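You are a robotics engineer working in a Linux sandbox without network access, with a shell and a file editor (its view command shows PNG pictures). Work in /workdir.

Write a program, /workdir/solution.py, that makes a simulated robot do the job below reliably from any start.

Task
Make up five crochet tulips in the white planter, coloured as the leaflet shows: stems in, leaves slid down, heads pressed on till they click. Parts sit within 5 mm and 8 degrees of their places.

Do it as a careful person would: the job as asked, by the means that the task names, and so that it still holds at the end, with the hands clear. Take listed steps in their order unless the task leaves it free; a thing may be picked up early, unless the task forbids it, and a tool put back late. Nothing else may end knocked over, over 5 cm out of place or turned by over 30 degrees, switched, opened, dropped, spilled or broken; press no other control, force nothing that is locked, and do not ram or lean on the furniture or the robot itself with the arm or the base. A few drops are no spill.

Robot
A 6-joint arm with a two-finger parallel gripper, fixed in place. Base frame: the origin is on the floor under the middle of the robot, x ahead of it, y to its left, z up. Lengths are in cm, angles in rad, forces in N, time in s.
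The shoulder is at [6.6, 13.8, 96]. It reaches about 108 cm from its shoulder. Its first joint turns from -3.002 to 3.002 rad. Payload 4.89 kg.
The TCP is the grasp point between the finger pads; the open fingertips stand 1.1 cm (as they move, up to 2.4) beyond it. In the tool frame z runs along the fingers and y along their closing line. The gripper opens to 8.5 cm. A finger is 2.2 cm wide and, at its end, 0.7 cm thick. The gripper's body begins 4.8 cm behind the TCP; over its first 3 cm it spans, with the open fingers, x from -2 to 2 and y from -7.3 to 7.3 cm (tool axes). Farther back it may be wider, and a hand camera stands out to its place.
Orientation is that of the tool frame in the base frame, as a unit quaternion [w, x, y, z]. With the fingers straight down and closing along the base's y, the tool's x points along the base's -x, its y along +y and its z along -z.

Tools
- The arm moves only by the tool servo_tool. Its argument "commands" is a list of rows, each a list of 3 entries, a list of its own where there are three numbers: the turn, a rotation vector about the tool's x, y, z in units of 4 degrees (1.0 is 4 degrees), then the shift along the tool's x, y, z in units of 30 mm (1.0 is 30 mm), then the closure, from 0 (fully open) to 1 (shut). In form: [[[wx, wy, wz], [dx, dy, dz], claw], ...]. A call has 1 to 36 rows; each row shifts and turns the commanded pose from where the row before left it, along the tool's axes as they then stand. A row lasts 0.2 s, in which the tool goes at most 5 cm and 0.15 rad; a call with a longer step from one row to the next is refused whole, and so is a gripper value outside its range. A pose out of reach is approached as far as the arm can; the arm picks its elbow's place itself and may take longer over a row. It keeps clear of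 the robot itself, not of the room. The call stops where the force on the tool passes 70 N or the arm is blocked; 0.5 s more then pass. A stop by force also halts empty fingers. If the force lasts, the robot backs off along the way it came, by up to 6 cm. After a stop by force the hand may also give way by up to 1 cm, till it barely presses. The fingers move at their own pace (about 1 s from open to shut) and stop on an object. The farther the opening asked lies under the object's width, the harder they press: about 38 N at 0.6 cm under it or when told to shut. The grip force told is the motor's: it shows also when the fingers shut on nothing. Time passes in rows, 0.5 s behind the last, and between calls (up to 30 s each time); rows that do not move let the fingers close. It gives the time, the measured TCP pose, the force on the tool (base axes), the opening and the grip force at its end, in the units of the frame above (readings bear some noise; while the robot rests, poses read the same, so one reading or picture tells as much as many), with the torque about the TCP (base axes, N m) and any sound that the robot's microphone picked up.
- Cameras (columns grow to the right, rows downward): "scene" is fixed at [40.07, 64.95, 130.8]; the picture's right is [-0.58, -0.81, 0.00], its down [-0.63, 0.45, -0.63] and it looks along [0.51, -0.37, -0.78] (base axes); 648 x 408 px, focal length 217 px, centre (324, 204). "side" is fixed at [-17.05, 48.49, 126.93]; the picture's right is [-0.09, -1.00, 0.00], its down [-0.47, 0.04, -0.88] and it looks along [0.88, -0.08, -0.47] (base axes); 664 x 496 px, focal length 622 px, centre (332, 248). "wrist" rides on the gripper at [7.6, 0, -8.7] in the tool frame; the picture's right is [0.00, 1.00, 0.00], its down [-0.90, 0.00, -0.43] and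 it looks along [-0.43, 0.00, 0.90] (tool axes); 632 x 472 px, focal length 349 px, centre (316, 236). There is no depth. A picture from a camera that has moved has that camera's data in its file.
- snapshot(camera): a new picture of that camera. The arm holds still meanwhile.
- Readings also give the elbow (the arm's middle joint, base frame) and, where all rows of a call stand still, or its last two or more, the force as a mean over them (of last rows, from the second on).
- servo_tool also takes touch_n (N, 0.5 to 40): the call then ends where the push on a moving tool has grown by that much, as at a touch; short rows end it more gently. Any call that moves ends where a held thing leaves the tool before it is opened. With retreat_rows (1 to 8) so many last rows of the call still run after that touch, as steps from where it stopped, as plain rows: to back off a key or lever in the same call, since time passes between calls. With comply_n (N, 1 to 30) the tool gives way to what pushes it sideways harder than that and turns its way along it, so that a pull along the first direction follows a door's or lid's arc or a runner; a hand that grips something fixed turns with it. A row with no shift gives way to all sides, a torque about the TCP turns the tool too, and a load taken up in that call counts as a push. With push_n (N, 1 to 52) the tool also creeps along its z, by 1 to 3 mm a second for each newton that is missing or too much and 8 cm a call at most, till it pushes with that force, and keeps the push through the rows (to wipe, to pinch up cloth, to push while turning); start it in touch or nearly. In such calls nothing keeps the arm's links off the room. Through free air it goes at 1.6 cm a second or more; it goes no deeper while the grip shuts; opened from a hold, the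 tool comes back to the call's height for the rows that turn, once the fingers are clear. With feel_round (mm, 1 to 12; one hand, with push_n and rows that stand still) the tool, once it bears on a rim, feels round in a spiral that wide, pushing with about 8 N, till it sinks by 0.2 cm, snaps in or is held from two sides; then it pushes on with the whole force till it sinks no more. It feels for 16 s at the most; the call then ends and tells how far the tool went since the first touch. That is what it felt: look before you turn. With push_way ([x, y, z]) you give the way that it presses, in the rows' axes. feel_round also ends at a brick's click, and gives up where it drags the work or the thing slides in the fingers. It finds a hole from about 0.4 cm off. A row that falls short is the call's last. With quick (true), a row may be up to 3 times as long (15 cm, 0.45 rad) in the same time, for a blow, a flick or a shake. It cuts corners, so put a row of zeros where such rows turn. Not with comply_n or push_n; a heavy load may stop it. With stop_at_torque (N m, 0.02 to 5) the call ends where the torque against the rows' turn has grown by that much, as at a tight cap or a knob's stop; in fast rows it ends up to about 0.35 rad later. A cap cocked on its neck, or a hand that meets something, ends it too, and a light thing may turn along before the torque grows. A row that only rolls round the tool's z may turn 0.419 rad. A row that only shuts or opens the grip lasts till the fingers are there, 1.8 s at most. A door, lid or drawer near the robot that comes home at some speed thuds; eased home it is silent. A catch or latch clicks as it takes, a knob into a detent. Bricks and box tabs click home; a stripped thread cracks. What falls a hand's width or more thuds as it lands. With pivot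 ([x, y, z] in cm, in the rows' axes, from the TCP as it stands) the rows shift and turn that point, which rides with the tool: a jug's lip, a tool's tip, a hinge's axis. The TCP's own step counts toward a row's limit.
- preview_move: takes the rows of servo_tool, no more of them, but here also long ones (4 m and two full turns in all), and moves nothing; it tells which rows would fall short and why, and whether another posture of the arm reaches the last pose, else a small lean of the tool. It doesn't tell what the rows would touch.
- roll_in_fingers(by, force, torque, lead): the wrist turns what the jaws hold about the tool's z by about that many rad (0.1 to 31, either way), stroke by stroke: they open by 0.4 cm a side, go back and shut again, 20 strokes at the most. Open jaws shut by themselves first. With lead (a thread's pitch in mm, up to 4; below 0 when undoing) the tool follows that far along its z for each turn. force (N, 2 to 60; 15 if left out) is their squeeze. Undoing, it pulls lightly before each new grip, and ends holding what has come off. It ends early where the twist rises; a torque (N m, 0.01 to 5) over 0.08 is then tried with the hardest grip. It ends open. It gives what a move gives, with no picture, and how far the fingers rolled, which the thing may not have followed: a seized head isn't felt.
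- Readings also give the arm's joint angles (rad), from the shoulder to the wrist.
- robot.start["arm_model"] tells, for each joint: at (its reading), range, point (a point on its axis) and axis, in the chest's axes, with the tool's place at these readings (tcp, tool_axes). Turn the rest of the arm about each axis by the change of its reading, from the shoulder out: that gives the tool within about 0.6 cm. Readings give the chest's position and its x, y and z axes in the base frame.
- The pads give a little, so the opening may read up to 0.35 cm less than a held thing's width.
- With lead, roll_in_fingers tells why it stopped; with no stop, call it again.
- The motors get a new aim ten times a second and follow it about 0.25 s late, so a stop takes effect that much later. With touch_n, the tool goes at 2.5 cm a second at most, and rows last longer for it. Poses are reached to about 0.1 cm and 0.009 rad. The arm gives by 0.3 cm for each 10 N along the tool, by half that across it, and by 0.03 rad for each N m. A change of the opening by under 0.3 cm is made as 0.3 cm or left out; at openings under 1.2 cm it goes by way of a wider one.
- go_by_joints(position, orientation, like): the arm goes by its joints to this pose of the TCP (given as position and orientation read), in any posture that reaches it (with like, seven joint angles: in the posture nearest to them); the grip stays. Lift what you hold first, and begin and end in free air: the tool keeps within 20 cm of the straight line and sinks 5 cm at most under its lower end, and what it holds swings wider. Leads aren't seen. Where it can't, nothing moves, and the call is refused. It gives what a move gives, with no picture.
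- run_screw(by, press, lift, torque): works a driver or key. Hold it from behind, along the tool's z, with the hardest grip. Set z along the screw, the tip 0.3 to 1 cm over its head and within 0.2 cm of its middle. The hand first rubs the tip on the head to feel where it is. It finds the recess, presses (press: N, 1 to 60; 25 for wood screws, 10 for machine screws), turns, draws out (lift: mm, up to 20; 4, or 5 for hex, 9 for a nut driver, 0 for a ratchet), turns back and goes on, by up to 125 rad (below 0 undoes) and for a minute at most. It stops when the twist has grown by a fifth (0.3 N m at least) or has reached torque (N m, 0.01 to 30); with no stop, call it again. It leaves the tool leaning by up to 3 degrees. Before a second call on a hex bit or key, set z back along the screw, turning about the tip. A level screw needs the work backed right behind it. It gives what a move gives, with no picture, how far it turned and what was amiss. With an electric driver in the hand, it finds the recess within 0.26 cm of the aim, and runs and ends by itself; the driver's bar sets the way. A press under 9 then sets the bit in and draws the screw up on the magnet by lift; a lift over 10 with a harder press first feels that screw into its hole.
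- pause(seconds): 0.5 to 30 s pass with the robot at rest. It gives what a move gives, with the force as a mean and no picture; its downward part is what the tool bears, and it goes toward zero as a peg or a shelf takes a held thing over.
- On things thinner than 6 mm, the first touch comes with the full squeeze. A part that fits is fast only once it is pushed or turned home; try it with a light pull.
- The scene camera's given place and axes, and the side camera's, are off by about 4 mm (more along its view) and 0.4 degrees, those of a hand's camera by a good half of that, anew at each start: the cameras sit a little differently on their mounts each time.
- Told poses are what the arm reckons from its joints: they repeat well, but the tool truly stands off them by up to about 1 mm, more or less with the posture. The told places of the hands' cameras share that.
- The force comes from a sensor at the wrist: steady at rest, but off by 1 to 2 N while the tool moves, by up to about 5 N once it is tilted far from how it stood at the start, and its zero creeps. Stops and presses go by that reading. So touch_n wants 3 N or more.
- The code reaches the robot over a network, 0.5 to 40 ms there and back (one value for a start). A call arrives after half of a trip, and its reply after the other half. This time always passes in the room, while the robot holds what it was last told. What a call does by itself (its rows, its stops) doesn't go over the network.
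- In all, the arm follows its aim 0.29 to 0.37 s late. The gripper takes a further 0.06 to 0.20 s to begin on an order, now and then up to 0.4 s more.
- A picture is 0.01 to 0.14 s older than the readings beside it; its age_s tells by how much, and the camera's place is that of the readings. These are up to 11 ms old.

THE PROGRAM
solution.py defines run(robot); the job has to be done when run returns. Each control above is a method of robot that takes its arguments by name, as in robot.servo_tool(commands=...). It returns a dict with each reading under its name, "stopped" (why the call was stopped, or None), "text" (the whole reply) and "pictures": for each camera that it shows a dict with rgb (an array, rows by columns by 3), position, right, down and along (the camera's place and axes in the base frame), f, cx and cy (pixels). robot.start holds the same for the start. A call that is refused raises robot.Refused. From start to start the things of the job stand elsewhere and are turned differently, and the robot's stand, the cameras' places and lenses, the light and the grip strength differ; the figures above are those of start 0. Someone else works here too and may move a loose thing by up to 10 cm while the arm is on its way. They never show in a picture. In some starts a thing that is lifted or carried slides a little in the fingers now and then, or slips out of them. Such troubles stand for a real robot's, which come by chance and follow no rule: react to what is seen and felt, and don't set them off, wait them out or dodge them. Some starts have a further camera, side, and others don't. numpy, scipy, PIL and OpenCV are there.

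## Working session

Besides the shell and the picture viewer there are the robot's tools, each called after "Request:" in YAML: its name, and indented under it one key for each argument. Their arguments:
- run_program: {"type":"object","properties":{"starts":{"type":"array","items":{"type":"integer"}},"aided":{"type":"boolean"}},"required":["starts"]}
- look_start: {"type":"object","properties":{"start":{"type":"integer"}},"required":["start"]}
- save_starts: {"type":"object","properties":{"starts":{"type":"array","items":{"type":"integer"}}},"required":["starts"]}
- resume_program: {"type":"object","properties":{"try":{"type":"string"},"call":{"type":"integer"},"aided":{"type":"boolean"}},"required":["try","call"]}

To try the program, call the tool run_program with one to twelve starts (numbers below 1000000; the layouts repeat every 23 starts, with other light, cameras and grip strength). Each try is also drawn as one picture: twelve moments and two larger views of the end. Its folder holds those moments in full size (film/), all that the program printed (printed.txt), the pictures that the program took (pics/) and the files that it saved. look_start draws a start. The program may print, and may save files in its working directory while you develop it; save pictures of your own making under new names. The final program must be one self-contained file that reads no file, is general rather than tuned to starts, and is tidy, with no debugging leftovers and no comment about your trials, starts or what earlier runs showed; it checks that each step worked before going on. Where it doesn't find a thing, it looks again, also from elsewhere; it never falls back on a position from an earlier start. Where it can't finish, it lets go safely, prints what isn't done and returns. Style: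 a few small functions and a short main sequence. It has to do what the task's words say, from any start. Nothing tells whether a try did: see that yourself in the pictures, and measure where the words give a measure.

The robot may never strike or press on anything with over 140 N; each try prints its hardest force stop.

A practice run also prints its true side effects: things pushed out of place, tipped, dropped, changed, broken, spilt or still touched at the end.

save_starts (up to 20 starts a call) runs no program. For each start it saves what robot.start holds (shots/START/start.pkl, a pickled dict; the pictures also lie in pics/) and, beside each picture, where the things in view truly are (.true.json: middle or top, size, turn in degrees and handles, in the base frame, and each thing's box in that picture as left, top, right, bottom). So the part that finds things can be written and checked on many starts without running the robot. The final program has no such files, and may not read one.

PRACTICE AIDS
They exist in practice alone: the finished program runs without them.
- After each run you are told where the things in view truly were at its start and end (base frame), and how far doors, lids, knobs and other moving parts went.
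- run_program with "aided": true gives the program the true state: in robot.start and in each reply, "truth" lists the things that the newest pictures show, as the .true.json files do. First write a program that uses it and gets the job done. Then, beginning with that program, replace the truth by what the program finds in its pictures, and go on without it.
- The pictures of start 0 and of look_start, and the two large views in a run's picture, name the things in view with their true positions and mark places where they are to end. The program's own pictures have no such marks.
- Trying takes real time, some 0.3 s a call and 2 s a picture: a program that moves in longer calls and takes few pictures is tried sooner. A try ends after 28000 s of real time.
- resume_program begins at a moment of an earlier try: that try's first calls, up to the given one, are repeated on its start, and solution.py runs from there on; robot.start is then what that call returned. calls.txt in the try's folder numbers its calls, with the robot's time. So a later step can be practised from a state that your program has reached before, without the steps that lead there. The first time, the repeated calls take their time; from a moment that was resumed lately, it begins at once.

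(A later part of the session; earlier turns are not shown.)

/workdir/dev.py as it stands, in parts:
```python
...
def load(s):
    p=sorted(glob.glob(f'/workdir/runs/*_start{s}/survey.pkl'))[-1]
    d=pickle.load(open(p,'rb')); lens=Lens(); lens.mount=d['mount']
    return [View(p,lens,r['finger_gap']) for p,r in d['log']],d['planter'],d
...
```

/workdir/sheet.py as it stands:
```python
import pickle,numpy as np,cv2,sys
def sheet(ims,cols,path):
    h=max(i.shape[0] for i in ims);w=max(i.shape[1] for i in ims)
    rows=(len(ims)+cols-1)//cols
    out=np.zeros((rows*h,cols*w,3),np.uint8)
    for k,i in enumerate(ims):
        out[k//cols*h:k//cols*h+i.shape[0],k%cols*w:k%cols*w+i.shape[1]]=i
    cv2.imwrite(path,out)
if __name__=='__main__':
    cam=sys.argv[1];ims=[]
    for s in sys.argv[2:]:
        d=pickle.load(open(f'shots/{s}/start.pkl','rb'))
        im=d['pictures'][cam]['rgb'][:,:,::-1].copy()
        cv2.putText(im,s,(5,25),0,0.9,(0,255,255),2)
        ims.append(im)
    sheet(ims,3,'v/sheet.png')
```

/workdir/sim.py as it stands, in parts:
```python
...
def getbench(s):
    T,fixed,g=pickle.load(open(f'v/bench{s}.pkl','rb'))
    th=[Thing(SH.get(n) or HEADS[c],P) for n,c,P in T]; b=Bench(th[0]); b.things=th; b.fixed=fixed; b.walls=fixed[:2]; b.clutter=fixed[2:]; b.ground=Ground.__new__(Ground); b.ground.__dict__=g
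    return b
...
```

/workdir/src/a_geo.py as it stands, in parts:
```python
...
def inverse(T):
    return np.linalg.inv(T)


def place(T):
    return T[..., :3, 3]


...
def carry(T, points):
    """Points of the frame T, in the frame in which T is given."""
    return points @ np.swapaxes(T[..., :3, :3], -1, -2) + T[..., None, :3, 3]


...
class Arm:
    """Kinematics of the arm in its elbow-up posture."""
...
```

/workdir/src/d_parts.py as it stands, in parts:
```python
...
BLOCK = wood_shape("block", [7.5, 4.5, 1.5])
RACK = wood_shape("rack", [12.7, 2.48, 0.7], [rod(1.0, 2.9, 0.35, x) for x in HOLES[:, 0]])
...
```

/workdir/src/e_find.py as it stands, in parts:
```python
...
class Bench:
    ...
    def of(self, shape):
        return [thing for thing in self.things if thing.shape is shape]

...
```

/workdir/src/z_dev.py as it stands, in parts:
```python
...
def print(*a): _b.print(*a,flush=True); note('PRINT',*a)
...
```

Request:
run_program:
  starts: [420,421,422,423,424,425,426,427,428,429,430,431]

```text
start 420: the program ran to its end; ended at 829 s after 468 calls; force stops 0; side effects: none; picture: runs/037_start420/film.png
truly, at the start (base frame, cm): white planter middle [54.5, -60.5, 76.7], turned -90.0 degrees; tulip stem middle [50.8, -35.9, 81.5], turned -180.0 degrees; leaf pair middle [56.8, -78.0, 78.1], turned -4.0 degrees; tulip stem middle [50.8, -41.1, 81.5], turned -180.0 degrees; leaf pair middle [35.1, -76.1, 76.0], turned -164.0 degrees; tulip stem middle [56.0, -35.9, 81.5], turned -180.0 degrees; leaf pair middle [64.9, -59.1, 78.1], turned 127.0 degrees; tulip stem middle [56.0, -41.1, 81.5], turned 180.0 degrees; leaf pair middle [49.7, -87.7, 78.1], turned -33.0 degrees; tulip stem middle [61.2, -38.5, 81.5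], turned -180.0 degrees; leaf pair middle [34.7, -83.9, 75.2], turned -97.0 degrees; pink tulip head middle [42.6, -25.6, 75.8], turned -104.0 degrees; yellow tulip head middle [40.6, -47.2, 77.2], turned -27.0 degrees; red tulip head middle [47.3, -24.7, 75.8], turned 50.0 degrees; yellow tulip head middle [62.6, -51.1, 75.8], turned 105.0 degrees; pink tulip head middle [36.9, -40.6, 75.8], turned -107.0 degrees
truly, at the end (base frame, cm): white planter middle [54.5, -60.5, 76.7], turned -90.0 degrees; tulip stem middle [54.5, -55.3, 82.7], turned 178.0 degrees; leaf pair middle [54.5, -60.6, 83.3], turned 178.0 degrees; tulip stem middle [54.4, -50.1, 82.7], turned -135.0 degrees; leaf pair middle [54.6, -55.3, 83.3], turned -179.0 degrees; tulip stem middle [54.5, -65.7, 82.7], turned 179.0 degrees; leaf pair middle [54.5, -65.7, 83.3], turned 179.0 degrees; tulip stem middle [54.5, -60.5, 82.7], turned -158.0 degrees; leaf pair middle [54.4, -70.9, 83.3], turned -1.0 degrees; tulip stem middle [54.5, -70.8, 82.7], turned -163.0 degrees; leaf pair middle [54.4, -50.1, 83.3], turned 0.0 degrees; pink tulip head middle [54.4, -70.9, 91.1], turned 64.0 degrees; yellow tulip head middle [54.5, -65.7, 91.1], turned 55.0 degrees; red tulip head middle [54.5, -60.5, 91.1], turned 165.0 degrees; yellow tulip head middle [54.5, -55.3, 91.1], turned 160.0 degrees; pink tulip head middle [54.4, -50.1, 91.1], turned 150.0 degrees

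start 421: the program ran to its end; ended at 931 s after 499 calls; force stops 0; side effects: none; picture: runs/037_start421/film.png
truly, at the start (base frame, cm): white planter middle [64.5, -55.5, 76.7], turned -90.0 degrees; tulip stem middle [60.2, -27.6, 81.5], turned -175.0 degrees; leaf pair middle [51.5, -56.6, 79.5], turned 168.0 degrees; tulip stem middle [60.7, -32.8, 81.5], turned -175.0 degrees; leaf pair middle [61.6, -80.4, 78.1], turned -22.0 degrees; tulip stem middle [65.4, -27.2, 81.5], turned -175.0 degrees; leaf pair middle [47.1, -64.3, 78.1], turned 11.0 degrees; tulip stem middle [65.8, -32.4, 81.5], turned -175.0 degrees; leaf pair middle [50.4, -73.5, 79.5], turned -7.0 degrees; tulip stem middle [70.8, -29.3, 81.5], turned -175.0 degrees; leaf pair middle [47.0, -78.8, 79.5], turned 20.0 degrees; pink tulip head middle [51.8, -21.2, 75.8], turned 15.0 degrees; yellow tulip head middle [72.9, -53.4, 75.8], turned 70.0 degrees; red tulip head middle [46.7, -37.8, 75.8], turned 143.0 degrees; yellow tulip head middle [72.4, -61.2, 75.8], turned -97.0 degrees; pink tulip head middle [73.4, -46.9, 75.8], turned 110.0 degrees
truly, at the end (base frame, cm): white planter middle [64.5, -55.5, 76.7], turned -90.0 degrees; tulip stem middle [64.6, -50.4, 82.7], turned 173.0 degrees; leaf pair middle [64.5, -55.5, 83.3], turned 179.0 degrees; tulip stem middle [64.6, -45.1, 82.7], turned -152.0 degrees; leaf pair middle [64.6, -45.1, 83.3], turned 1.0 degrees; tulip stem middle [64.5, -60.7, 82.7], turned 171.0 degrees; leaf pair middle [64.6, -50.3, 83.3], turned 0.0 degrees; tulip stem middle [64.6, -55.5, 82.7], turned -164.0 degrees; leaf pair middle [64.5, -65.9, 83.3], turned 0.0 degrees; tulip stem middle [64.5, -65.9, 82.7], turned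 87.0 degrees; leaf pair middle [64.5, -60.7, 83.3], turned -1.0 degrees; pink tulip head middle [64.5, -66.0, 91.1], turned -147.0 degrees; yellow tulip head middle [64.5, -50.4, 91.1], turned 156.0 degrees; red tulip head middle [64.6, -55.5, 91.1], turned 144.0 degrees; yellow tulip head middle [64.5, -60.7, 91.1], turned -159.0 degrees; pink tulip head middle [64.6, -45.1, 91.1], turned 147.0 degrees

start 422: the program ran to its end; ended at 756 s after 423 calls; force stops 0; side effects: none; picture: runs/037_start422/film.png
truly, at the start (base frame, cm): white planter middle [59.7, -64.0, 76.7], turned -93.0 degrees; tulip stem middle [50.8, -35.9, 81.5], turned -180.0 degrees; leaf pair middle [42.0, -66.0, 79.5], turned 3.0 degrees; tulip stem middle [50.8, -41.1, 81.5], turned -180.0 degrees; leaf pair middle [44.6, -70.9, 79.5], turned 3.0 degrees; tulip stem middle [56.0, -35.9, 81.5], turned -180.0 degrees; leaf pair middle [49.0, -76.9, 78.1], turned -4.0 degrees; tulip stem middle [56.0, -41.1, 81.5], turned 180.0 degrees; leaf pair middle [45.2, -81.2, 79.5], turned 3.0 degrees; tulip stem middle [61.2, -38.5, 81.5], turned -180.0 degrees; leaf pair middle [40.4, -89.6, 78.1], turned 48.0 degrees; pink tulip head middle [48.1, -29.4, 75.8], turned 73.0 degrees; yellow tulip head middle [48.2, -53.7, 75.8], turned -104.0 degrees; red tulip head middle [41.5, -26.7, 75.8], turned -98.0 degrees; yellow tulip head middle [50.9, -46.9, 75.8], turned -95.0 degrees; pink tulip head middle [38.1, -43.9, 77.2], turned 78.0 degrees
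truly, at the end (base frame, cm): white planter middle [59.7, -64.0, 76.7], turned -93.0 degrees; tulip stem middle [60.0, -58.8, 82.7], turned 177.0 degrees; leaf pair middle [60.1, -53.7, 83.3], turned -4.0 degrees; tulip stem middle [60.2, -53.7, 82.7], turned -147.0 degrees; leaf pair middle [59.9, -58.8, 83.3], turned -3.0 degrees; tulip stem middle [59.7, -64.1, 82.7], turned -161.0 degrees; leaf pair middle [59.4, -69.2, 83.3], turned -4.0 degrees; tulip stem middle [59.4, -69.2, 82.7], turned 117.0 degrees; leaf pair middle [59.2, -74.5, 83.3], turned -4.0 degrees; tulip stem middle [59.2, -74.5, 82.7], turned 95.0 degrees; leaf pair middle [59.6, -64.1, 83.3], turned 178.0 degrees; pink tulip head middle [60.2, -53.7, 91.1], turned 134.0 degrees; yellow tulip head middle [59.4, -69.2, 91.1], turned -153.0 degrees; red tulip head middle [59.6, -64.1, 91.1], turned 135.0 degrees; yellow tulip head middle [59.9, -58.8, 91.1], turned 137.0 degrees; pink tulip head middle [59.2, -74.5, 91.1], turned 75.0 degrees

start 423: the program ran to its end; ended at 918 s after 456 calls; force stops 0; side effects: none; picture: runs/037_start423/film.png
truly, at the start (base frame, cm): white planter middle [59.5, -65.5, 76.7], turned -90.0 degrees; tulip stem middle [54.7, -42.3, 81.5], turned -176.0 degrees; leaf pair middle [40.7, -47.3, 78.1], turned -89.0 degrees; tulip stem middle [55.1, -47.5, 81.5], turned -176.0 degrees; leaf pair middle [41.5, -74.2, 78.1], turned 37.0 degrees; tulip stem middle [59.9, -41.9, 81.5], turned -176.0 degrees; leaf pair middle [41.7, -56.2, 78.1], turned -84.0 degrees; tulip stem middle [60.3, -47.1, 81.5], turned -176.0 degrees; leaf pair middle [55.2, -93.0, 78.1], turned -162.0 degrees; tulip stem middle [65.3, -44.1, 81.5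], turned -176.0 degrees; leaf pair middle [43.0, -91.0, 78.1], turned -129.0 degrees; pink tulip head middle [67.0, -61.2, 75.8], turned -158.0 degrees; yellow tulip head middle [55.0, -31.4, 75.8], turned 141.0 degrees; red tulip head middle [53.0, -63.6, 75.8], turned -48.0 degrees; yellow tulip head middle [47.9, -45.8, 77.2], turned 98.0 degrees; pink tulip head middle [72.1, -39.0, 75.8], turned -178.0 degrees
truly, at the end (base frame, cm): white planter middle [59.5, -65.5, 76.7], turned -90.0 degrees; tulip stem middle [59.6, -65.5, 82.7], turned -137.0 degrees; leaf pair middle [59.5, -60.3, 83.3], turned -178.0 degrees; tulip stem middle [59.5, -75.9, 82.7], turned 123.0 degrees; leaf pair middle [59.5, -70.6, 83.3], turned 0.0 degrees; tulip stem middle [59.5, -60.3, 82.7], turned 173.0 degrees; leaf pair middle [59.5, -75.9, 83.3], turned -178.0 degrees; tulip stem middle [59.5, -55.1, 82.7], turned -157.0 degrees; leaf pair middle [59.6, -55.1, 83.3], turned -179.0 degrees; tulip stem middle [59.5, -70.6, 82.7], turned 165.0 degrees; leaf pair middle [59.5, -65.5, 83.3], turned -1.0 degrees; pink tulip head middle [59.6, -75.9, 91.1], turned -178.0 degrees; yellow tulip head middle [59.5, -70.6, 91.1], turned -160.0 degrees; red tulip head middle [59.6, -65.5, 91.1], turned 44.0 degrees; yellow tulip head middle [59.5, -60.3, 91.1], turned 81.0 degrees; pink tulip head middle [59.5, -55.1, 91.1], turned 122.0 degrees
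Looking again: something is in the way of the head

start 424: the program ran to its end; ended at 814 s after 428 calls; force stops 0; side effects: none; picture: runs/037_start424/film.png
truly, at the start (base frame, cm): white planter middle [58.6, -55.8, 76.7], turned -89.0 degrees; tulip stem middle [59.2, -31.1, 81.5], turned 175.0 degrees; leaf pair middle [43.1, -49.9, 75.8], turned -2.0 degrees; tulip stem middle [58.7, -36.3, 81.5], turned 175.0 degrees; leaf pair middle [48.4, -83.4, 78.1], turned 179.0 degrees; tulip stem middle [64.4, -31.6, 81.5], turned 175.0 degrees; leaf pair middle [66.3, -58.6, 78.1], turned 80.0 degrees; tulip stem middle [63.9, -36.8, 81.5], turned 175.0 degrees; leaf pair middle [45.2, -63.7, 79.5], turned -44.0 degrees; tulip stem middle [69.3, -34.6, 81.5], turned 175.0 degrees; leaf pair middle [55.4, -74.5, 78.1], turned -21.0 degrees; pink tulip head middle [41.0, -31.4, 75.8], turned -24.0 degrees; yellow tulip head middle [59.4, -23.9, 75.8], turned 177.0 degrees; red tulip head middle [43.6, -20.0, 75.8], turned -148.0 degrees; yellow tulip head middle [49.4, -41.7, 77.2], turned 145.0 degrees; pink tulip head middle [69.4, -49.6, 75.8], turned -35.0 degrees
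truly, at the end (base frame, cm): white planter middle [58.6, -55.8, 76.7], turned -89.0 degrees; tulip stem middle [58.5, -50.6, 82.7], turned 167.0 degrees; leaf pair middle [58.3, -45.4, 83.3], turned -177.0 degrees; tulip stem middle [58.4, -45.4, 82.7], turned -160.0 degrees; leaf pair middle [58.5, -55.8, 83.3], turned 180.0 degrees; tulip stem middle [58.6, -61.0, 82.7], turned 176.0 degrees; leaf pair middle [58.5, -50.7, 83.3], turned 1.0 degrees; tulip stem middle [58.6, -55.8, 82.7], turned -161.0 degrees; leaf pair middle [58.6, -61.0, 83.3], turned 0.0 degrees; tulip stem middle [58.6, -66.2, 82.7], turned 153.0 degrees; leaf pair middle [58.7, -66.2, 83.3], turned 179.0 degrees; pink tulip head middle [58.6, -66.2, 91.1], turned -146.0 degrees; yellow tulip head middle [58.6, -61.0, 91.1], turned -145.0 degrees; red tulip head middle [58.6, -55.9, 91.1], turned 152.0 degrees; yellow tulip head middle [58.5, -50.6, 91.1], turned 147.0 degrees; pink tulip head middle [58.3, -45.4, 91.1], turned 120.0 degrees

start 425: the program ran to its end; ended at 894 s after 477 calls; force stops 0; side effects: none; picture: runs/037_start425/film.png
truly, at the start (base frame, cm): white planter middle [50.1, -58.6, 76.7], turned -91.0 degrees; tulip stem middle [45.7, -31.7, 81.5], turned 176.0 degrees; leaf pair middle [31.5, -34.8, 78.1], turned 99.0 degrees; tulip stem middle [45.4, -36.9, 81.5], turned 176.0 degrees; leaf pair middle [57.4, -58.1, 78.1], turned -100.0 degrees; tulip stem middle [50.9, -32.1, 81.5], turned 176.0 degrees; leaf pair middle [31.1, -48.2, 78.1], turned -82.0 degrees; tulip stem middle [50.6, -37.3, 81.5], turned 176.0 degrees; leaf pair middle [35.4, -76.1, 79.5], turned -5.0 degrees; tulip stem middle [55.9, -35.1, 81.5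], turned 176.0 degrees; leaf pair middle [40.4, -66.1, 78.1], turned -112.0 degrees; pink tulip head middle [35.9, -27.2, 77.2], turned 136.0 degrees; yellow tulip head middle [48.3, -76.5, 75.8], turned -155.0 degrees; red tulip head middle [42.7, -24.9, 75.8], turned 87.0 degrees; yellow tulip head middle [44.7, -51.2, 75.8], turned -16.0 degrees; pink tulip head middle [37.5, -44.4, 77.8], turned 180.0 degrees
truly, at the end (base frame, cm): white planter middle [50.0, -58.6, 76.7], turned -92.0 degrees; tulip stem middle [50.2, -53.4, 82.7], turned 165.0 degrees; leaf pair middle [49.9, -63.8, 83.3], turned 178.0 degrees; tulip stem middle [50.4, -48.2, 82.7], turned -128.0 degrees; leaf pair middle [50.3, -48.2, 83.3], turned -2.0 degrees; tulip stem middle [49.9, -63.8, 82.7], turned 172.0 degrees; leaf pair middle [50.0, -58.6, 83.3], turned -2.0 degrees; tulip stem middle [50.1, -58.6, 82.7], turned -151.0 degrees; leaf pair middle [50.1, -53.4, 83.3], turned -3.0 degrees; tulip stem middle [49.7, -69.0, 82.7], turned 151.0 degrees; leaf pair middle [49.7, -68.9, 83.3], turned -3.0 degrees; pink tulip head middle [50.4, -48.2, 91.1], turned 127.0 degrees; yellow tulip head middle [50.1, -53.3, 91.1], turned 110.0 degrees; red tulip head middle [50.1, -58.6, 91.1], turned 143.0 degrees; yellow tulip head middle [49.9, -63.8, 91.1], turned 47.0 degrees; pink tulip head middle [49.7, -69.0, 91.1], turned -115.0 degrees

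start 426: the program ran to its end; ended at 828 s after 432 calls; force stops 0; side effects: none; picture: runs/037_start426/film.png
truly, at the start (base frame, cm): white planter middle [49.3, -71.5, 76.7], turned -93.0 degrees; tulip stem middle [47.5, -46.6, 81.5], turned 172.0 degrees; leaf pair middle [36.1, -73.2, 79.5], turned 0.0 degrees; tulip stem middle [46.8, -51.8, 81.5], turned 172.0 degrees; leaf pair middle [36.2, -78.4, 79.5], turned 0.0 degrees; tulip stem middle [52.7, -47.3, 81.5], turned 172.0 degrees; leaf pair middle [50.1, -89.3, 78.1], turned 167.0 degrees; tulip stem middle [52.0, -52.5, 81.5], turned 172.0 degrees; leaf pair middle [31.4, -85.3, 78.1], turned 43.0 degrees; tulip stem middle [57.5, -50.6, 81.5], turned 172.0 degrees; leaf pair middle [40.0, -96.8, 78.1], turned -131.0 degrees; pink tulip head middle [38.2, -39.0, 75.8], turned 152.0 degrees; yellow tulip head middle [47.6, -38.8, 75.8], turned -157.0 degrees; red tulip head middle [31.4, -58.2, 75.8], turned 87.0 degrees; yellow tulip head middle [58.3, -62.5, 75.8], turned 101.0 degrees; pink tulip head middle [38.6, -47.2, 77.2], turned 117.0 degrees
truly, at the end (base frame, cm): white planter middle [49.3, -71.5, 76.7], turned -93.0 degrees; tulip stem middle [49.6, -66.3, 82.7], turned 165.0 degrees; leaf pair middle [49.3, -71.5, 83.3], turned -3.0 degrees; tulip stem middle [49.9, -61.1, 82.7], turned -155.0 degrees; leaf pair middle [49.1, -76.6, 83.3], turned -4.0 degrees; tulip stem middle [49.4, -71.5, 82.7], turned -156.0 degrees; leaf pair middle [49.8, -61.1, 83.3], turned 0.0 degrees; tulip stem middle [49.0, -76.7, 82.7], turned 132.0 degrees; leaf pair middle [48.8, -81.8, 83.3], turned -4.0 degrees; tulip stem middle [48.8, -81.9, 82.7], turned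 122.0 degrees; leaf pair middle [49.6, -66.4, 83.3], turned -4.0 degrees; pink tulip head middle [49.9, -61.2, 91.1], turned 165.0 degrees; yellow tulip head middle [49.1, -76.6, 91.1], turned 85.0 degrees; red tulip head middle [49.4, -71.5, 91.1], turned 139.0 degrees; yellow tulip head middle [49.6, -66.3, 91.1], turned 145.0 degrees; pink tulip head middle [48.8, -81.9, 91.1], turned -165.0 degrees

start 427: the program ran to its end; ended at 904 s after 478 calls; force stops 0; side effects: none; picture: runs/037_start427/film.png
truly, at the start (base frame, cm): white planter middle [61.3, -69.6, 76.7], turned -91.0 degrees; tulip stem middle [58.0, -46.2, 81.5], turned 178.0 degrees; leaf pair middle [41.4, -59.2, 78.1], turned 93.0 degrees; tulip stem middle [57.9, -51.4, 81.5], turned 178.0 degrees; leaf pair middle [59.9, -87.0, 78.1], turned 170.0 degrees; tulip stem middle [63.2, -46.4, 81.5], turned 178.0 degrees; leaf pair middle [69.5, -67.2, 78.1], turned 100.0 degrees; tulip stem middle [63.1, -51.6, 81.5], turned 178.0 degrees; leaf pair middle [52.2, -72.2, 76.1], turned 20.0 degrees; tulip stem middle [68.3, -49.1, 81.5], turned 178.0 degrees; leaf pair middle [50.1, -80.0, 78.1], turned -115.0 degrees; pink tulip head middle [51.0, -32.2, 75.8], turned 12.0 degrees; yellow tulip head middle [42.0, -43.9, 75.8], turned -101.0 degrees; red tulip head middle [59.6, -31.6, 75.8], turned -128.0 degrees; yellow tulip head middle [44.3, -32.9, 75.8], turned 1.0 degrees; pink tulip head middle [47.5, -49.9, 77.2], turned -27.0 degrees
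truly, at the end (base frame, cm): white planter middle [62.0, -69.6, 76.7], turned -89.0 degrees; tulip stem middle [61.9, -59.1, 82.7], turned -145.0 degrees; leaf pair middle [62.1, -69.5, 83.3], turned 1.0 degrees; tulip stem middle [62.3, -79.9, 82.7], turned 83.0 degrees; leaf pair middle [62.0, -64.3, 83.3], turned -177.0 degrees; tulip stem middle [62.1, -69.5, 82.7], turned 137.0 degrees; leaf pair middle [61.9, -59.2, 83.3], turned 180.0 degrees; tulip stem middle [62.2, -74.7, 82.7], turned 120.0 degrees; leaf pair middle [62.2, -79.9, 83.3], turned 1.0 degrees; tulip stem middle [61.9, -64.4, 82.7], turned -157.0 degrees; leaf pair middle [62.1, -74.8, 83.3], turned -180.0 degrees; pink tulip head middle [62.3, -79.9, 91.1], turned 88.0 degrees; yellow tulip head middle [61.9, -64.4, 91.1], turned 170.0 degrees; red tulip head middle [62.1, -69.5, 91.1], turned 152.0 degrees; yellow tulip head middle [62.2, -74.7, 91.1], turned 177.0 degrees; pink tulip head middle [61.8, -59.1, 91.1], turned 151.0 degrees
Looking again: the planter or its stem is not where it was

start 428: the program ran to its end; ended at 756 s after 423 calls; force stops 0; side effects: none; picture: runs/037_start428/film.png
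truly, at the start (base frame, cm): white planter middle [45.5, 69.5, 76.7], turned 0.0 degrees; tulip stem middle [22.2, 64.4, 81.5], turned -86.0 degrees; leaf pair middle [50.1, 58.7, 79.5], turned 88.0 degrees; tulip stem middle [27.4, 64.7, 81.5], turned -86.0 degrees; leaf pair middle [40.2, 77.7, 78.1], turned 39.0 degrees; tulip stem middle [21.9, 69.5, 81.5], turned -86.0 degrees; leaf pair middle [74.0, 53.4, 78.1], turned -120.0 degrees; tulip stem middle [27.1, 69.9, 81.5], turned -86.0 degrees; leaf pair middle [62.8, 54.2, 78.1], turned -138.0 degrees; tulip stem middle [24.2, 74.9, 81.5], turned -86.0 degrees; leaf pair middle [68.0, 68.4, 78.1], turned -51.0 degrees; pink tulip head middle [19.0, 52.0, 75.8], turned 134.0 degrees; yellow tulip head middle [12.7, 60.4, 75.8], turned -141.0 degrees; red tulip head middle [42.1, 51.5, 75.8], turned -163.0 degrees; yellow tulip head middle [12.7, 71.8, 75.8], turned 174.0 degrees; pink tulip head middle [41.9, 62.7, 75.8], turned 61.0 degrees
truly, at the end (base frame, cm): white planter middle [45.5, 69.5, 76.7], turned 0.0 degrees; tulip stem middle [40.3, 69.5, 82.7], turned -94.0 degrees; leaf pair middle [45.6, 69.5, 83.3], turned 89.0 degrees; tulip stem middle [35.1, 69.5, 82.7], turned -74.0 degrees; leaf pair middle [35.1, 69.5, 83.3], turned 90.0 degrees; tulip stem middle [50.7, 69.5, 82.7], turned -93.0 degrees; leaf pair middle [55.9, 69.5, 83.3], turned 91.0 degrees; tulip stem middle [45.5, 69.5, 82.7], turned -80.0 degrees; leaf pair middle [50.7, 69.5, 83.3], turned -88.0 degrees; tulip stem middle [55.9, 69.5, 82.7], turned -55.0 degrees; leaf pair middle [40.4, 69.6, 83.3], turned -90.0 degrees; pink tulip head middle [35.1, 69.4, 91.1], turned -136.0 degrees; yellow tulip head middle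 [50.7, 69.5, 91.1], turned -45.0 degrees; red tulip head middle [45.6, 69.5, 91.1], turned -108.0 degrees; yellow tulip head middle [40.3, 69.5, 91.1], turned -120.0 degrees; pink tulip head middle [55.9, 69.5, 91.1], turned 34.0 degrees

start 429: the program ran to its end; ended at 831 s after 433 calls; force stops 0; side effects: none; picture: runs/037_start429/film.png
truly, at the start (base frame, cm): white planter middle [64.5, -60.5, 76.7], turned -90.0 degrees; tulip stem middle [60.8, -35.9, 81.5], turned -180.0 degrees; leaf pair middle [46.4, -49.2, 78.1], turned 72.0 degrees; tulip stem middle [60.8, -41.1, 81.5], turned -180.0 degrees; leaf pair middle [57.9, -69.8, 78.1], turned 88.0 degrees; tulip stem middle [66.0, -35.9, 81.5], turned -180.0 degrees; leaf pair middle [71.1, -66.5, 78.1], turned -80.0 degrees; tulip stem middle [66.0, -41.1, 81.5], turned 180.0 degrees; leaf pair middle [45.6, -73.4, 75.2], turned 76.0 degrees; tulip stem middle [71.2, -38.5, 81.5], turned -180.0 degrees; leaf pair middle [59.7, -81.3, 78.1], turned -134.0 degrees; pink tulip head middle [50.8, -29.8, 76.2], turned 90.0 degrees; yellow tulip head middle [52.5, -54.6, 77.8], turned -180.0 degrees; red tulip head middle [56.6, -29.0, 75.8], turned 160.0 degrees; yellow tulip head middle [67.8, -28.6, 75.8], turned -85.0 degrees; pink tulip head middle [77.0, -34.0, 75.8], turned -179.0 degrees
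truly, at the end (base frame, cm): white planter middle [64.6, -60.5, 76.7], turned -90.0 degrees; tulip stem middle [64.6, -55.3, 82.7], turned 179.0 degrees; leaf pair middle [64.6, -70.9, 83.3], turned 0.0 degrees; tulip stem middle [64.6, -50.1, 82.7], turned -156.0 degrees; leaf pair middle [64.7, -60.6, 83.3], turned -180.0 degrees; tulip stem middle [64.6, -60.6, 82.7], turned -156.0 degrees; leaf pair middle [64.6, -65.8, 83.3], turned -1.0 degrees; tulip stem middle [64.6, -65.7, 82.7], turned 119.0 degrees; leaf pair middle [64.6, -50.1, 83.3], turned -179.0 degrees; tulip stem middle [64.6, -70.9, 82.7], turned 99.0 degrees; leaf pair middle [64.6, -55.3, 83.3], turned 179.0 degrees; pink tulip head middle [64.6, -70.9, 91.1], turned -150.0 degrees; yellow tulip head middle [64.6, -65.7, 91.1], turned -5.0 degrees; red tulip head middle [64.7, -60.6, 91.1], turned 164.0 degrees; yellow tulip head middle [64.6, -55.3, 91.1], turned 133.0 degrees; pink tulip head middle [64.6, -50.1, 91.1], turned 121.0 degrees

start 430: the program ran to its end; ended at 1015 s after 543 calls; force stops 0; side effects: none; picture: runs/037_start430/film.png
truly, at the start (base frame, cm): white planter middle [53.9, -58.2, 76.7], turned 90.0 degrees; tulip stem middle [51.1, -33.2, 81.5], turned 179.0 degrees; leaf pair middle [46.9, -69.2, 76.6], turned 98.0 degrees; tulip stem middle [51.0, -38.4, 81.5], turned 179.0 degrees; leaf pair middle [62.8, -57.4, 78.1], turned -9.0 degrees; tulip stem middle [56.3, -33.3, 81.5], turned 179.0 degrees; leaf pair middle [41.8, -85.3, 76.1], turned -68.0 degrees; tulip stem middle [56.2, -38.5, 81.5], turned 179.0 degrees; leaf pair middle [36.5, -72.4, 78.1], turned -168.0 degrees; tulip stem middle [61.5, -36.0, 81.5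], turned 179.0 degrees; leaf pair middle [52.7, -78.3, 78.1], turned -139.0 degrees; pink tulip head middle [46.2, -22.9, 75.8], turned 75.0 degrees; yellow tulip head middle [40.4, -49.5, 77.2], turned -38.0 degrees; red tulip head middle [53.9, -22.3, 75.8], turned -176.0 degrees; yellow tulip head middle [37.8, -43.2, 75.9], turned -161.0 degrees; pink tulip head middle [39.9, -21.4, 75.8], turned -131.0 degrees
truly, at the end (base frame, cm): white planter middle [53.9, -58.2, 76.7], turned 90.0 degrees; tulip stem middle [54.0, -58.2, 82.7], turned -158.0 degrees; leaf pair middle [54.0, -47.9, 83.3], turned 0.0 degrees; tulip stem middle [53.9, -68.6, 82.7], turned 135.0 degrees; leaf pair middle [53.9, -63.4, 83.3], turned -2.0 degrees; tulip stem middle [54.0, -53.0, 82.7], turned 177.0 degrees; leaf pair middle [53.9, -53.0, 83.3], turned -1.0 degrees; tulip stem middle [54.0, -47.8, 82.7], turned -159.0 degrees; leaf pair middle [53.9, -58.2, 83.3], turned -1.0 degrees; tulip stem middle [53.8, -63.4, 82.7], turned -157.0 degrees; leaf pair middle [53.9, -68.6, 83.3], turned 180.0 degrees; pink tulip head middle [53.9, -68.6, 91.1], turned -160.0 degrees; yellow tulip head middle [53.8, -63.4, 91.1], turned -110.0 degrees; red tulip head middle [54.0, -58.2, 91.1], turned 129.0 degrees; yellow tulip head middle [53.9, -53.0, 91.1], turned 135.0 degrees; pink tulip head middle [53.9, -47.8, 91.1], turned 124.0 degrees
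Looking again: the part has shifted in the fingers
Looking again: something is in the way of putting the part down
Looking again: the leaf has not stayed where it was put

start 431: the program ran to its end; ended at 786 s after 418 calls; force stops 0; side effects: none; picture: runs/037_start431/film.png
truly, at the start (base frame, cm): white planter middle [60.1, -63.7, 76.7], turned -92.0 degrees; tulip stem middle [56.6, -33.7, 81.5], turned 157.0 degrees; leaf pair middle [68.3, -57.1, 78.1], turned -69.0 degrees; tulip stem middle [54.7, -38.5, 81.5], turned 157.0 degrees; leaf pair middle [46.3, -69.1, 79.5], turned -3.0 degrees; tulip stem middle [61.5, -35.7, 81.5], turned 157.0 degrees; leaf pair middle [46.0, -74.3, 79.5], turned -3.0 degrees; tulip stem middle [59.5, -40.5, 81.5], turned 157.0 degrees; leaf pair middle [48.8, -63.4, 79.5], turned 125.0 degrees; tulip stem middle [65.3, -40.1, 81.5], turned 157.0 degrees; leaf pair middle [55.3, -87.1, 78.1], turned -20.0 degrees; pink tulip head middle [56.1, -25.0, 75.8], turned -32.0 degrees; yellow tulip head middle [47.5, -54.6, 77.8], turned 180.0 degrees; red tulip head middle [46.8, -29.2, 75.8], turned 162.0 degrees; yellow tulip head middle [41.8, -54.4, 75.8], turned -126.0 degrees; pink tulip head middle [70.4, -49.8, 75.8], turned -12.0 degrees
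truly, at the end (base frame, cm): white planter middle [60.1, -63.7, 76.7], turned -92.0 degrees; tulip stem middle [59.8, -68.9, 82.7], turned 84.0 degrees; leaf pair middle [60.2, -58.4, 83.3], turned -2.0 degrees; tulip stem middle [60.5, -53.3, 82.7], turned 179.0 degrees; leaf pair middle [60.1, -63.7, 83.3], turned -3.0 degrees; tulip stem middle [60.3, -58.5, 82.7], turned 178.0 degrees; leaf pair middle [59.8, -68.9, 83.3], turned -2.0 degrees; tulip stem middle [59.7, -74.2, 82.7], turned 119.0 degrees; leaf pair middle [59.6, -74.1, 83.3], turned 0.0 degrees; tulip stem middle [60.1, -63.7, 82.7], turned 178.0 degrees; leaf pair middle [60.5, -53.3, 83.3], turned -2.0 degrees; pink tulip head middle [59.7, -74.2, 91.1], turned -158.0 degrees; yellow tulip head middle [59.8, -68.9, 91.1], turned -16.0 degrees; red tulip head middle [60.1, -63.7, 91.1], turned 169.0 degrees; yellow tulip head middle [60.3, -58.5, 91.1], turned 146.0 degrees; pink tulip head middle [60.5, -53.3, 91.1], turned 125.0 degrees
```

View /workdir/runs/037_start427/film.png

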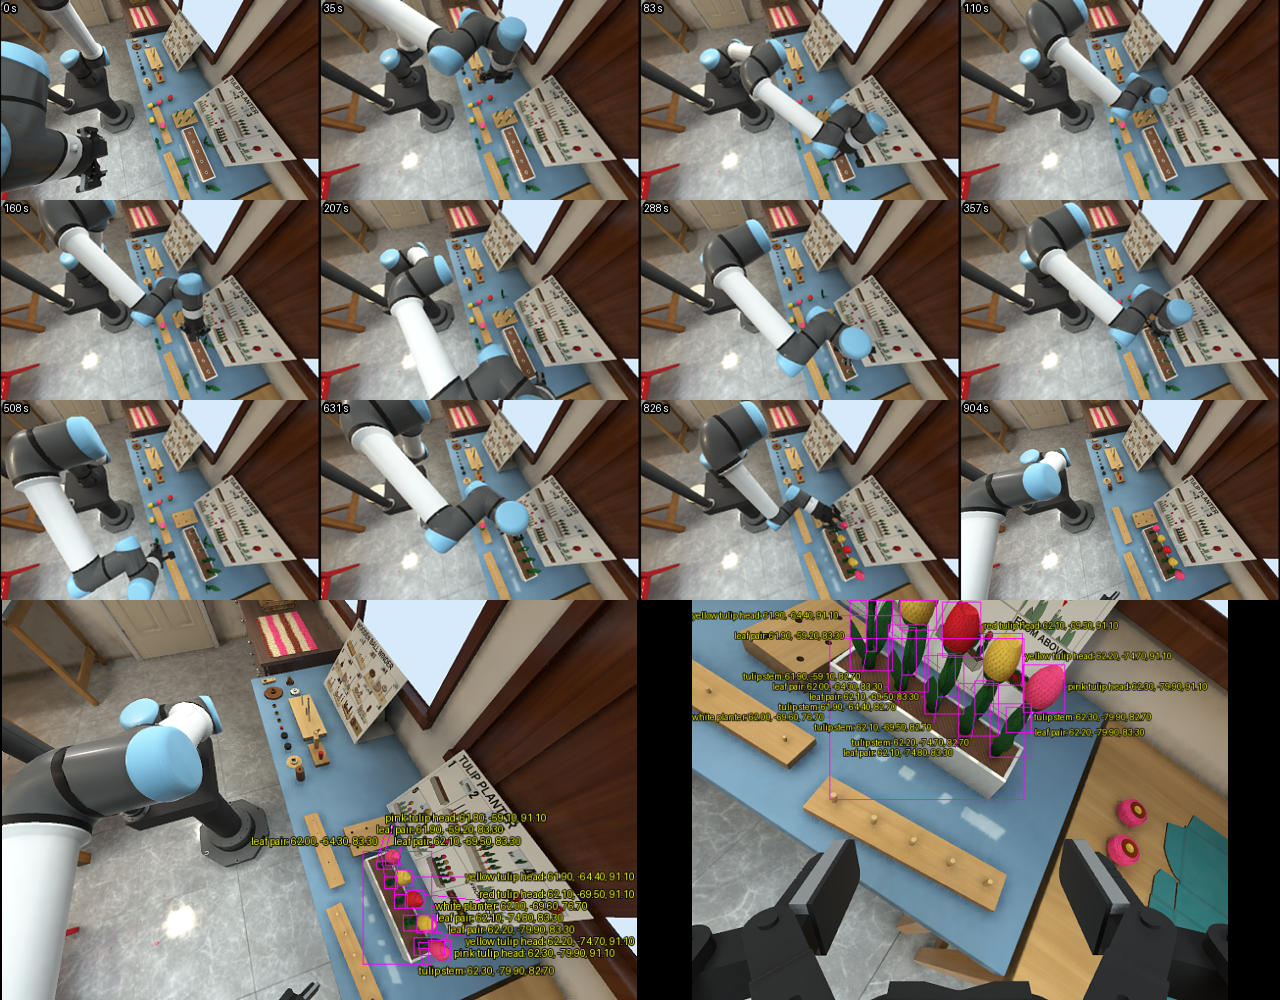

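```bash
cd /workdir && cp solution.py final_v3.py && ls runs/037_start427 && cat calls.py && head -c 1500 runs/037_start427/calls.txt && cat runs/037_start427/printed.txt; cat drops.py
```

```text
calls.txt
film
film.png
pics
printed.txt
solution.py
import sys,glob
d=sorted(glob.glob(f'/workdir/runs/*{sys.argv[1]}'))[-1]
rows=[l.split() for l in open(d+'/calls.txt')]
pics=sorted(glob.glob(d+'/pics/*wrist.png'),key=lambda f:int(f.split('/')[-1].split('_')[0]))[1:]
snaps=[r for r in rows if r[3]=='snapshot']
print(len(pics),len(snaps))
lo,hi=(int(sys.argv[2]),int(sys.argv[3])) if len(sys.argv)>2 else (0,9999)
print(' '.join(f"{k}:c{r[0]}@{float(r[1]):.0f}" for k,r in enumerate(snaps) if lo<=k<hi))
if len(sys.argv)>4:
    import cv2,numpy as np
    ks=eval(sys.argv[4]); ims=[]
    for k in ks:
        im=cv2.imread(pics[k]); cv2.putText(im,f"{k} c{snaps[k][0]}",(5,30),0,1,(255,255,255),2); ims.append(cv2.resize(im,None,fx=float(sys.argv[5]),fy=float(sys.argv[5]),interpolation=cv2.INTER_AREA))
    n=int(1400/ims[0].shape[1]); ims+=[ims[0]*0]*(-len(ims)%n)
    cv2.imwrite('/workdir/v/sheet.png',np.vstack([np.hstack(ims[i:i+n]) for i in range(0,len(ims),n)]))
1 1.1 s servo_tool
2 3.9 s servo_tool
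3 4.0 s snapshot
4 8.7 s servo_tool
5 8.7 s snapshot
6 16.5 s servo_tool
7 19.4 s servo_tool
8 19.4 s snapshot
9 27.2 s servo_tool
10 29.3 s servo_tool
11 29.3 s snapshot
12 31.9 s servo_tool
13 31.9 s snapshot
14 34.6 s servo_tool
15 34.6 s snapshot
16 40.3 s servo_tool
17 40.3 s snapshot
18 43.0 s servo_tool
19 43.0 s snapshot
20 45.1 s servo_tool
21 45.1 s snapshot
22 47.5 s servo_tool
23 47.5 s snapshot
24 51.4 s servo_tool
25 51.4 s snapshot
26 53.5 s servo_tool
27 53.5 s snapshot
28 69.0 s servo_tool
29 77.0 s servo_tool
30 81.6 s servo_tool
31 81.6 s snapshot
32 82.9 s servo_tool
33 85.7 s servo_tool
34 87.2 s servo_tool
35 89.0 s servo_tool
36 91.2 s servo_tool
37 99.1 s servo_tool
38 104.7 s servo_tool
39 107.1 s servo_tool
40 107.2 s snapshot
41 110.4 s servo_tool
42 113.5 s servo_tool
43 114.8 s servo_tool
44 116.6 s servo_tool
45 118.2 s servo_tool
46 118.2 s snapshot
47 122.0 s servo_tool
48 125.5 s servo_tool
49 126.7 s servo_tool
50 126.7 s snapshot
51 128.0 s servo_tool
52 130.8 s servo_tool
53 132.3 s servo_tool
54 133.9 s servo_tool
55 135.4 s servo_tool
56 140.6 s servo_tool
57 141.8 s servo_tool
58 141.8 s snapshot
59 143.6 s servo_tool
60 144.9 s servo_tool
61 144.9 s snapshot
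62 150.6 s servo_tool
63 151.8 s servo_tool
64 151.8 s snapshot
65 159.7 s servo_tool
66 163.2 s servo_tool
67 163.2 s snapshot
68 171.1 s servo_tool
69 173.1 s servo_tool
70 173.1 s snapshot
71 175.8 s servo_tool
72 175.8 s snapshot
73 178.5 s Looking again: the planter or its stem is not where it was
from sim import *
LIE={'leaf':RESTS['leaf'][1:],'head':RESTS['head'],'stem':RESTS['stem']}
def case(n):
    rng=np.random.default_rng(n); s=n%23; s=s if __import__("os").path.exists(f"v/bench{s}.pkl") else (n//23)%5+7; name=('stem','leaf','head')[(n//23)%3]
    st=pickle.load(open(f'shots/{s}/start.pkl','rb')); r=FR(st); h=r.h=Hand(r); h.reading=dict(h.reading,text=''); b=getbench(s); h.planner.level=b.level; j=Job(h,b)
    first={'stem':0,'leaf':5,'head':10}[name]; k=first+rng.integers(5)
    order=[]
    for shape,_ in ORDER: order+=sorted([x for x in j.seats if x.shape is shape],key=lambda x:-np.linalg.norm(x.mouth.middle[:2]))
    for seat in order[:k]:
        L=j.loose(seat.shape); b.things.remove(L[rng.integers(len(L))]); b.things.append(seat.goal); seat.clicked=True
    seat=order[k]; L=j.loose(seat.shape); src=L[rng.integers(len(L))]; b.things.remove(src); solids=b.solids()
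    for _ in range(3000):
        u=min(rng.random()*2,1); p=src.middle+u*(seat.mouth.middle-src.middle)+rng.normal(size=3)*6; p[2]=b.level
        for t in b.things:
            if t.shape in STANDING and distance(p+.1*Z,t.solids[0])<-0.05 and distance(p+t.solids[0][1][2]*Z,t.solids[0])<-0.6: p[2]=b.level+2*t.solids[0][1][2]; break
        th=Thing(seat.shape,level_pose([*p,rng.random()*6.3])@LIE[name][rng.integers(len(LIE[name]))])
        if room_about(th,solids)>-0.12 and b.ground.inside(p)>2 and (p[2]==b.level or rng.random()<.3): break
    b.things.append(th); j.spare_moves=0
    for x in j.loose(seat.shape):
        if x is not th: x.late=True
    return h,b,j,th,seat
def describe(b,th):
    L=inverse(b.planter.pose)@th.pose; c=carry(L,np.array([[0,0,{'stem':7.1,'leaf':4,'head':2.4}[th.shape.name]]]))[0]
    return f"{th.shape.name} at {np.round(c,1)} dir {np.degrees(np.arctan2(L[1,2],L[0,2])):.0f} up {L[2,2]:.2f}"
def one(n):
    import sim; OUT=sim.OUT=[]; t=time.time(); h,b,j,th,seat=case(n); d=describe(b,th); ok=True
    try:
        for _ in range(16):
            if all(x.done for x in j.seats if x.shape is seat.shape): break
            j.step()
        else: ok=False; OUT.append('LOOP')
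    except Trouble as e: ok=False; OUT.append('!!! '+str(e))
    return n,ok,f"{n} [{time.time()-t:.0f}s] {d}: "+' '.join(OUT)
if __name__=='__main__':
    from multiprocessing import Pool
    ns=eval(sys.argv[1])
    with Pool(int(sys.argv[2])) as p:
        for n,ok,txt in p.imap_unordered(one,ns): print('ok ' if ok else 'BAD',txt,flush=True)
```

```bash
cd /workdir && ls v/bench*.pkl | wc -l && cat t3.py && cat dev.py | head -30 && cat > t26.py <<'E'
from sim import *
import os
for s in range(23):
    if not os.path.exists(f'v/bench{s}.pkl'): continue
    b=getbench(s); P=b.planter.pose; I=inverse(P); st=pickle.load(open(f'shots/{s}/start.pkl','rb'))
    sh=Arm(st).shoulder
    f=lambda t:(lambda L:f"({L[0,3]:.0f},{L[1,3]:.0f},{np.degrees(np.arctan2(L[1,0],L[0,0])):.0f})")(I@t.pose)
    print(s,'shoulder in planter',np.round(carry(I,sh[None])[0]),'yaw',round(np.degrees(np.arctan2(P[1,0],P[0,0]))),'blk',[f(t) for t in b.of(BLOCK)],'rack',[f(t) for t in b.of(RACK)],'leaflet',np.round(place(I@b.walls[0][0])), len(b.clutter))
E
python t26.py
```

```text
22
from dev import *
ims=[]
for s in map(int,sys.argv[1:]):
    V,pl,d=load(s); balance_colours(V,pl); t=time.time()
    b=Bench(Thing(PLANTER,pl)); b.study(V)
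    print(s,round(time.time()-t,1),len(b.things),np.array([t.share for t in b.things if t.shape in STANDING]),check(b,truth(s)),flush=True)
    im=topmap(b); cv2.putText(im,str(s),(3,20),0,.7,(0,255,255),2); cv2.imwrite(f'v/map{s}.png',im)
    pickle.dump(([(t.shape.name,t.shape.colour,t.pose) for t in b.things],b.fixed,b.ground.__dict__),open(f'v/bench{s}.pkl','wb'))
import sys,pickle,json,glob,time
from sheet import sheet
for f in sorted(x[:-3] for x in __import__('os').listdir('/workdir/src') if x[1]=='_'):
    exec(open(f'/workdir/src/{f}.py').read())
from builtins import print
def note(*a): print(*a)
PAL=np.array([[0,0,0],[90,130,190],[0,200,0],[255,120,200],[230,0,0],[255,230,0],[200,160,90],[100,50,20],[240,240,240],[90,90,90]],np.uint8)
def load(s):
    p=sorted(glob.glob(f'/workdir/runs/*_start{s}/survey.pkl'))[-1]
    d=pickle.load(open(p,'rb')); lens=Lens(); lens.mount=d['mount']
    return [View(p,lens,r['finger_gap']) for p,r in d['log']],d['planter'],d
def truth(s):
    return json.load(open(f'/workdir/shots/{s}/pics/000_scene.true.json'))['things']
np.set_printoptions(precision=2,suppress=True,linewidth=200)
def draw(view,things,scale=1,screens=()):
    im=cv2.resize(view.rgb[:,:,::-1],None,fx=scale,fy=scale,interpolation=cv2.INTER_CUBIC)
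    for t in things:
        P,N,C=outline(view,t)
        for p in view.project(P):
            if np.abs(p).max()<2000: cv2.circle(im,tuple(np.rint(((p+.5)*scale-.5)*8).astype(int).tolist()),6,(255,0,255) if t.shape.name!='head' else (255,255,0),-1,cv2.LINE_AA,3)
    return im
NAMES={PINK:'pink',RED:'red',YELLOW:'yellow'}
def tname(t):
    return {'stem':'tulip stem','leaf':'leaf pair','planter':'white planter'}.get(t.shape.name) or (NAMES[t.shape.colour]+' tulip head' if t.shape.name=='head' else None)
def tcentre(t):
    return carry(t.pose,np.array([[0,0,{'stem':7.1,'leaf':4.14,'planter':2.75,'head':2.45}[t.shape.name]]]))[0]
def check(bench,T,verbose=False):
    out=[]
    for t in T:
        c=[b for b in bench.things if tname(b)==t['name']]
0 shoulder in planter [-11. -75.  22.] yaw -45 blk ['(-22,3,-90)'] rack ['(-16,-12,0)', '(14,-14,-4)'] leaflet [-4. 26. 11.] 3
1 shoulder in planter [-61. -64.  22.] yaw -90 blk ['(-24,1,87)'] rack ['(-17,-12,3)', '(12,-14,2)'] leaflet [-4. 26. 11.] 3
2 shoulder in planter [-71. -43.  22.] yaw -90 blk ['(-21,4,89)'] rack ['(-15,-13,-1)', '(14,-12,2)'] leaflet [-1. 27. 11.] 2
3 shoulder in planter [-63. -53.  22.] yaw -90 blk ['(-24,4,84)'] rack ['(-18,-11,-8)', '(10,-12,13)'] leaflet [-0. 26. 11.] 0
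4 shoulder in planter [-25. -74.  22.] yaw -42 blk ['(-22,4,83)'] rack ['(-15,-11,-2)', '(15,-14,-11)'] leaflet [ 6. 25. 11.] 3
5 shoulder in planter [-88. -25.  22.] yaw -66 blk ['(-19,9,70)'] rack ['(-26,-6,-23)', '(7,-22,-32)'] leaflet [14. 20. 11.] 1
6 shoulder in planter [-61. -49.  22.] yaw -90 blk ['(-22,2,-90)'] rack ['(12,-12,-0)', '(-16,-12,0)'] leaflet [-2. 27. 11.] 2
7 shoulder in planter [-56. -59.  22.] yaw -90 blk ['(-25,1,-85)'] rack ['(-16,-12,-0)', '(13,-13,-7)'] leaflet [ 5. 25. 11.] 3
8 shoulder in planter [-61. -57.  22.] yaw -93 blk ['(-25,-5,-87)'] rack ['(-16,-21,-0)', '(13,-14,6)'] leaflet [-6. 20. 11.] 2
9 shoulder in planter [-65. -54.  22.] yaw -90 blk ['(-21,1,-86)'] rack ['(12,-14,-6)', '(-16,-12,-0)'] leaflet [-1. 27. 11.] 2
10 shoulder in planter [-56. -52.  22.] yaw -89 blk ['(-21,6,84)'] rack ['(-18,-11,2)', '(11,-13,0)'] leaflet [-2. 28. 11.] 2
11 shoulder in planter [-57. -45.  22.] yaw -91 blk ['(-23,0,87)'] rack ['(13,-14,-4)', '(-19,-13,1)'] leaflet [-3. 25. 11.] 0
12 shoulder in planter [-69. -47.  22.] yaw -93 blk ['(-21,2,85)'] rack ['(-16,-12,5)', '(13,-13,3)'] leaflet [ 1. 26. 11.] 2
13 shoulder in planter [-69. -56.  22.] yaw -91 blk ['(-21,2,-91)'] rack ['(8,-15,6)', '(-22,-14,3)'] leaflet [-8. 25. 11.] 0
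14 shoulder in planter [-40. -69.  22.] yaw 0 blk ['(-21,0,-87)'] rack ['(-16,-12,-0)', '(15,-11,-2)'] leaflet [ 0. 26. 11.] 2
15 shoulder in planter [-60. -58.  22.] yaw -90 blk ['(-22,2,-89)'] rack ['(12,-12,-0)', '(-16,-12,-0)'] leaflet [-2. 27. 11.] 3
16 shoulder in planter [-58. -48.  22.] yaw -90 blk ['(-22,2,-91)'] rack ['(9,-14,4)', '(-19,-11,0)'] leaflet [-5. 27. 11.] 0
17 shoulder in planter [-62. -56.  22.] yaw -92 blk ['(-25,-1,70)'] rack ['(11,-14,-1)', '(-19,-13,2)'] leaflet [-13.  26.  11.] 1
18 shoulder in planter [-60. -59.  22.] yaw -90 blk ['(-22,2,87)'] rack ['(13,-13,10)', '(-16,-12,-0)'] leaflet [ 4. 26. 11.] 3
19 shoulder in planter [-64. -49.  22.] yaw -90 blk ['(-20,6,-90)'] rack ['(-15,-12,0)', '(14,-12,0)'] leaflet [-4. 28. 11.] 3
20 shoulder in planter [-62. -62.  22.] yaw -88 blk ['(-22,1,84)'] rack ['(-16,-11,-2)', '(15,-12,2)'] leaflet [-0. 28. 11.] 1
22 shoulder in planter [-60. -63.  22.] yaw -90 blk ['(-22,2,-89)'] rack ['(-16,-12,-0)', '(12,-12,-0)'] leaflet [-2. 28. 11.] 2
```

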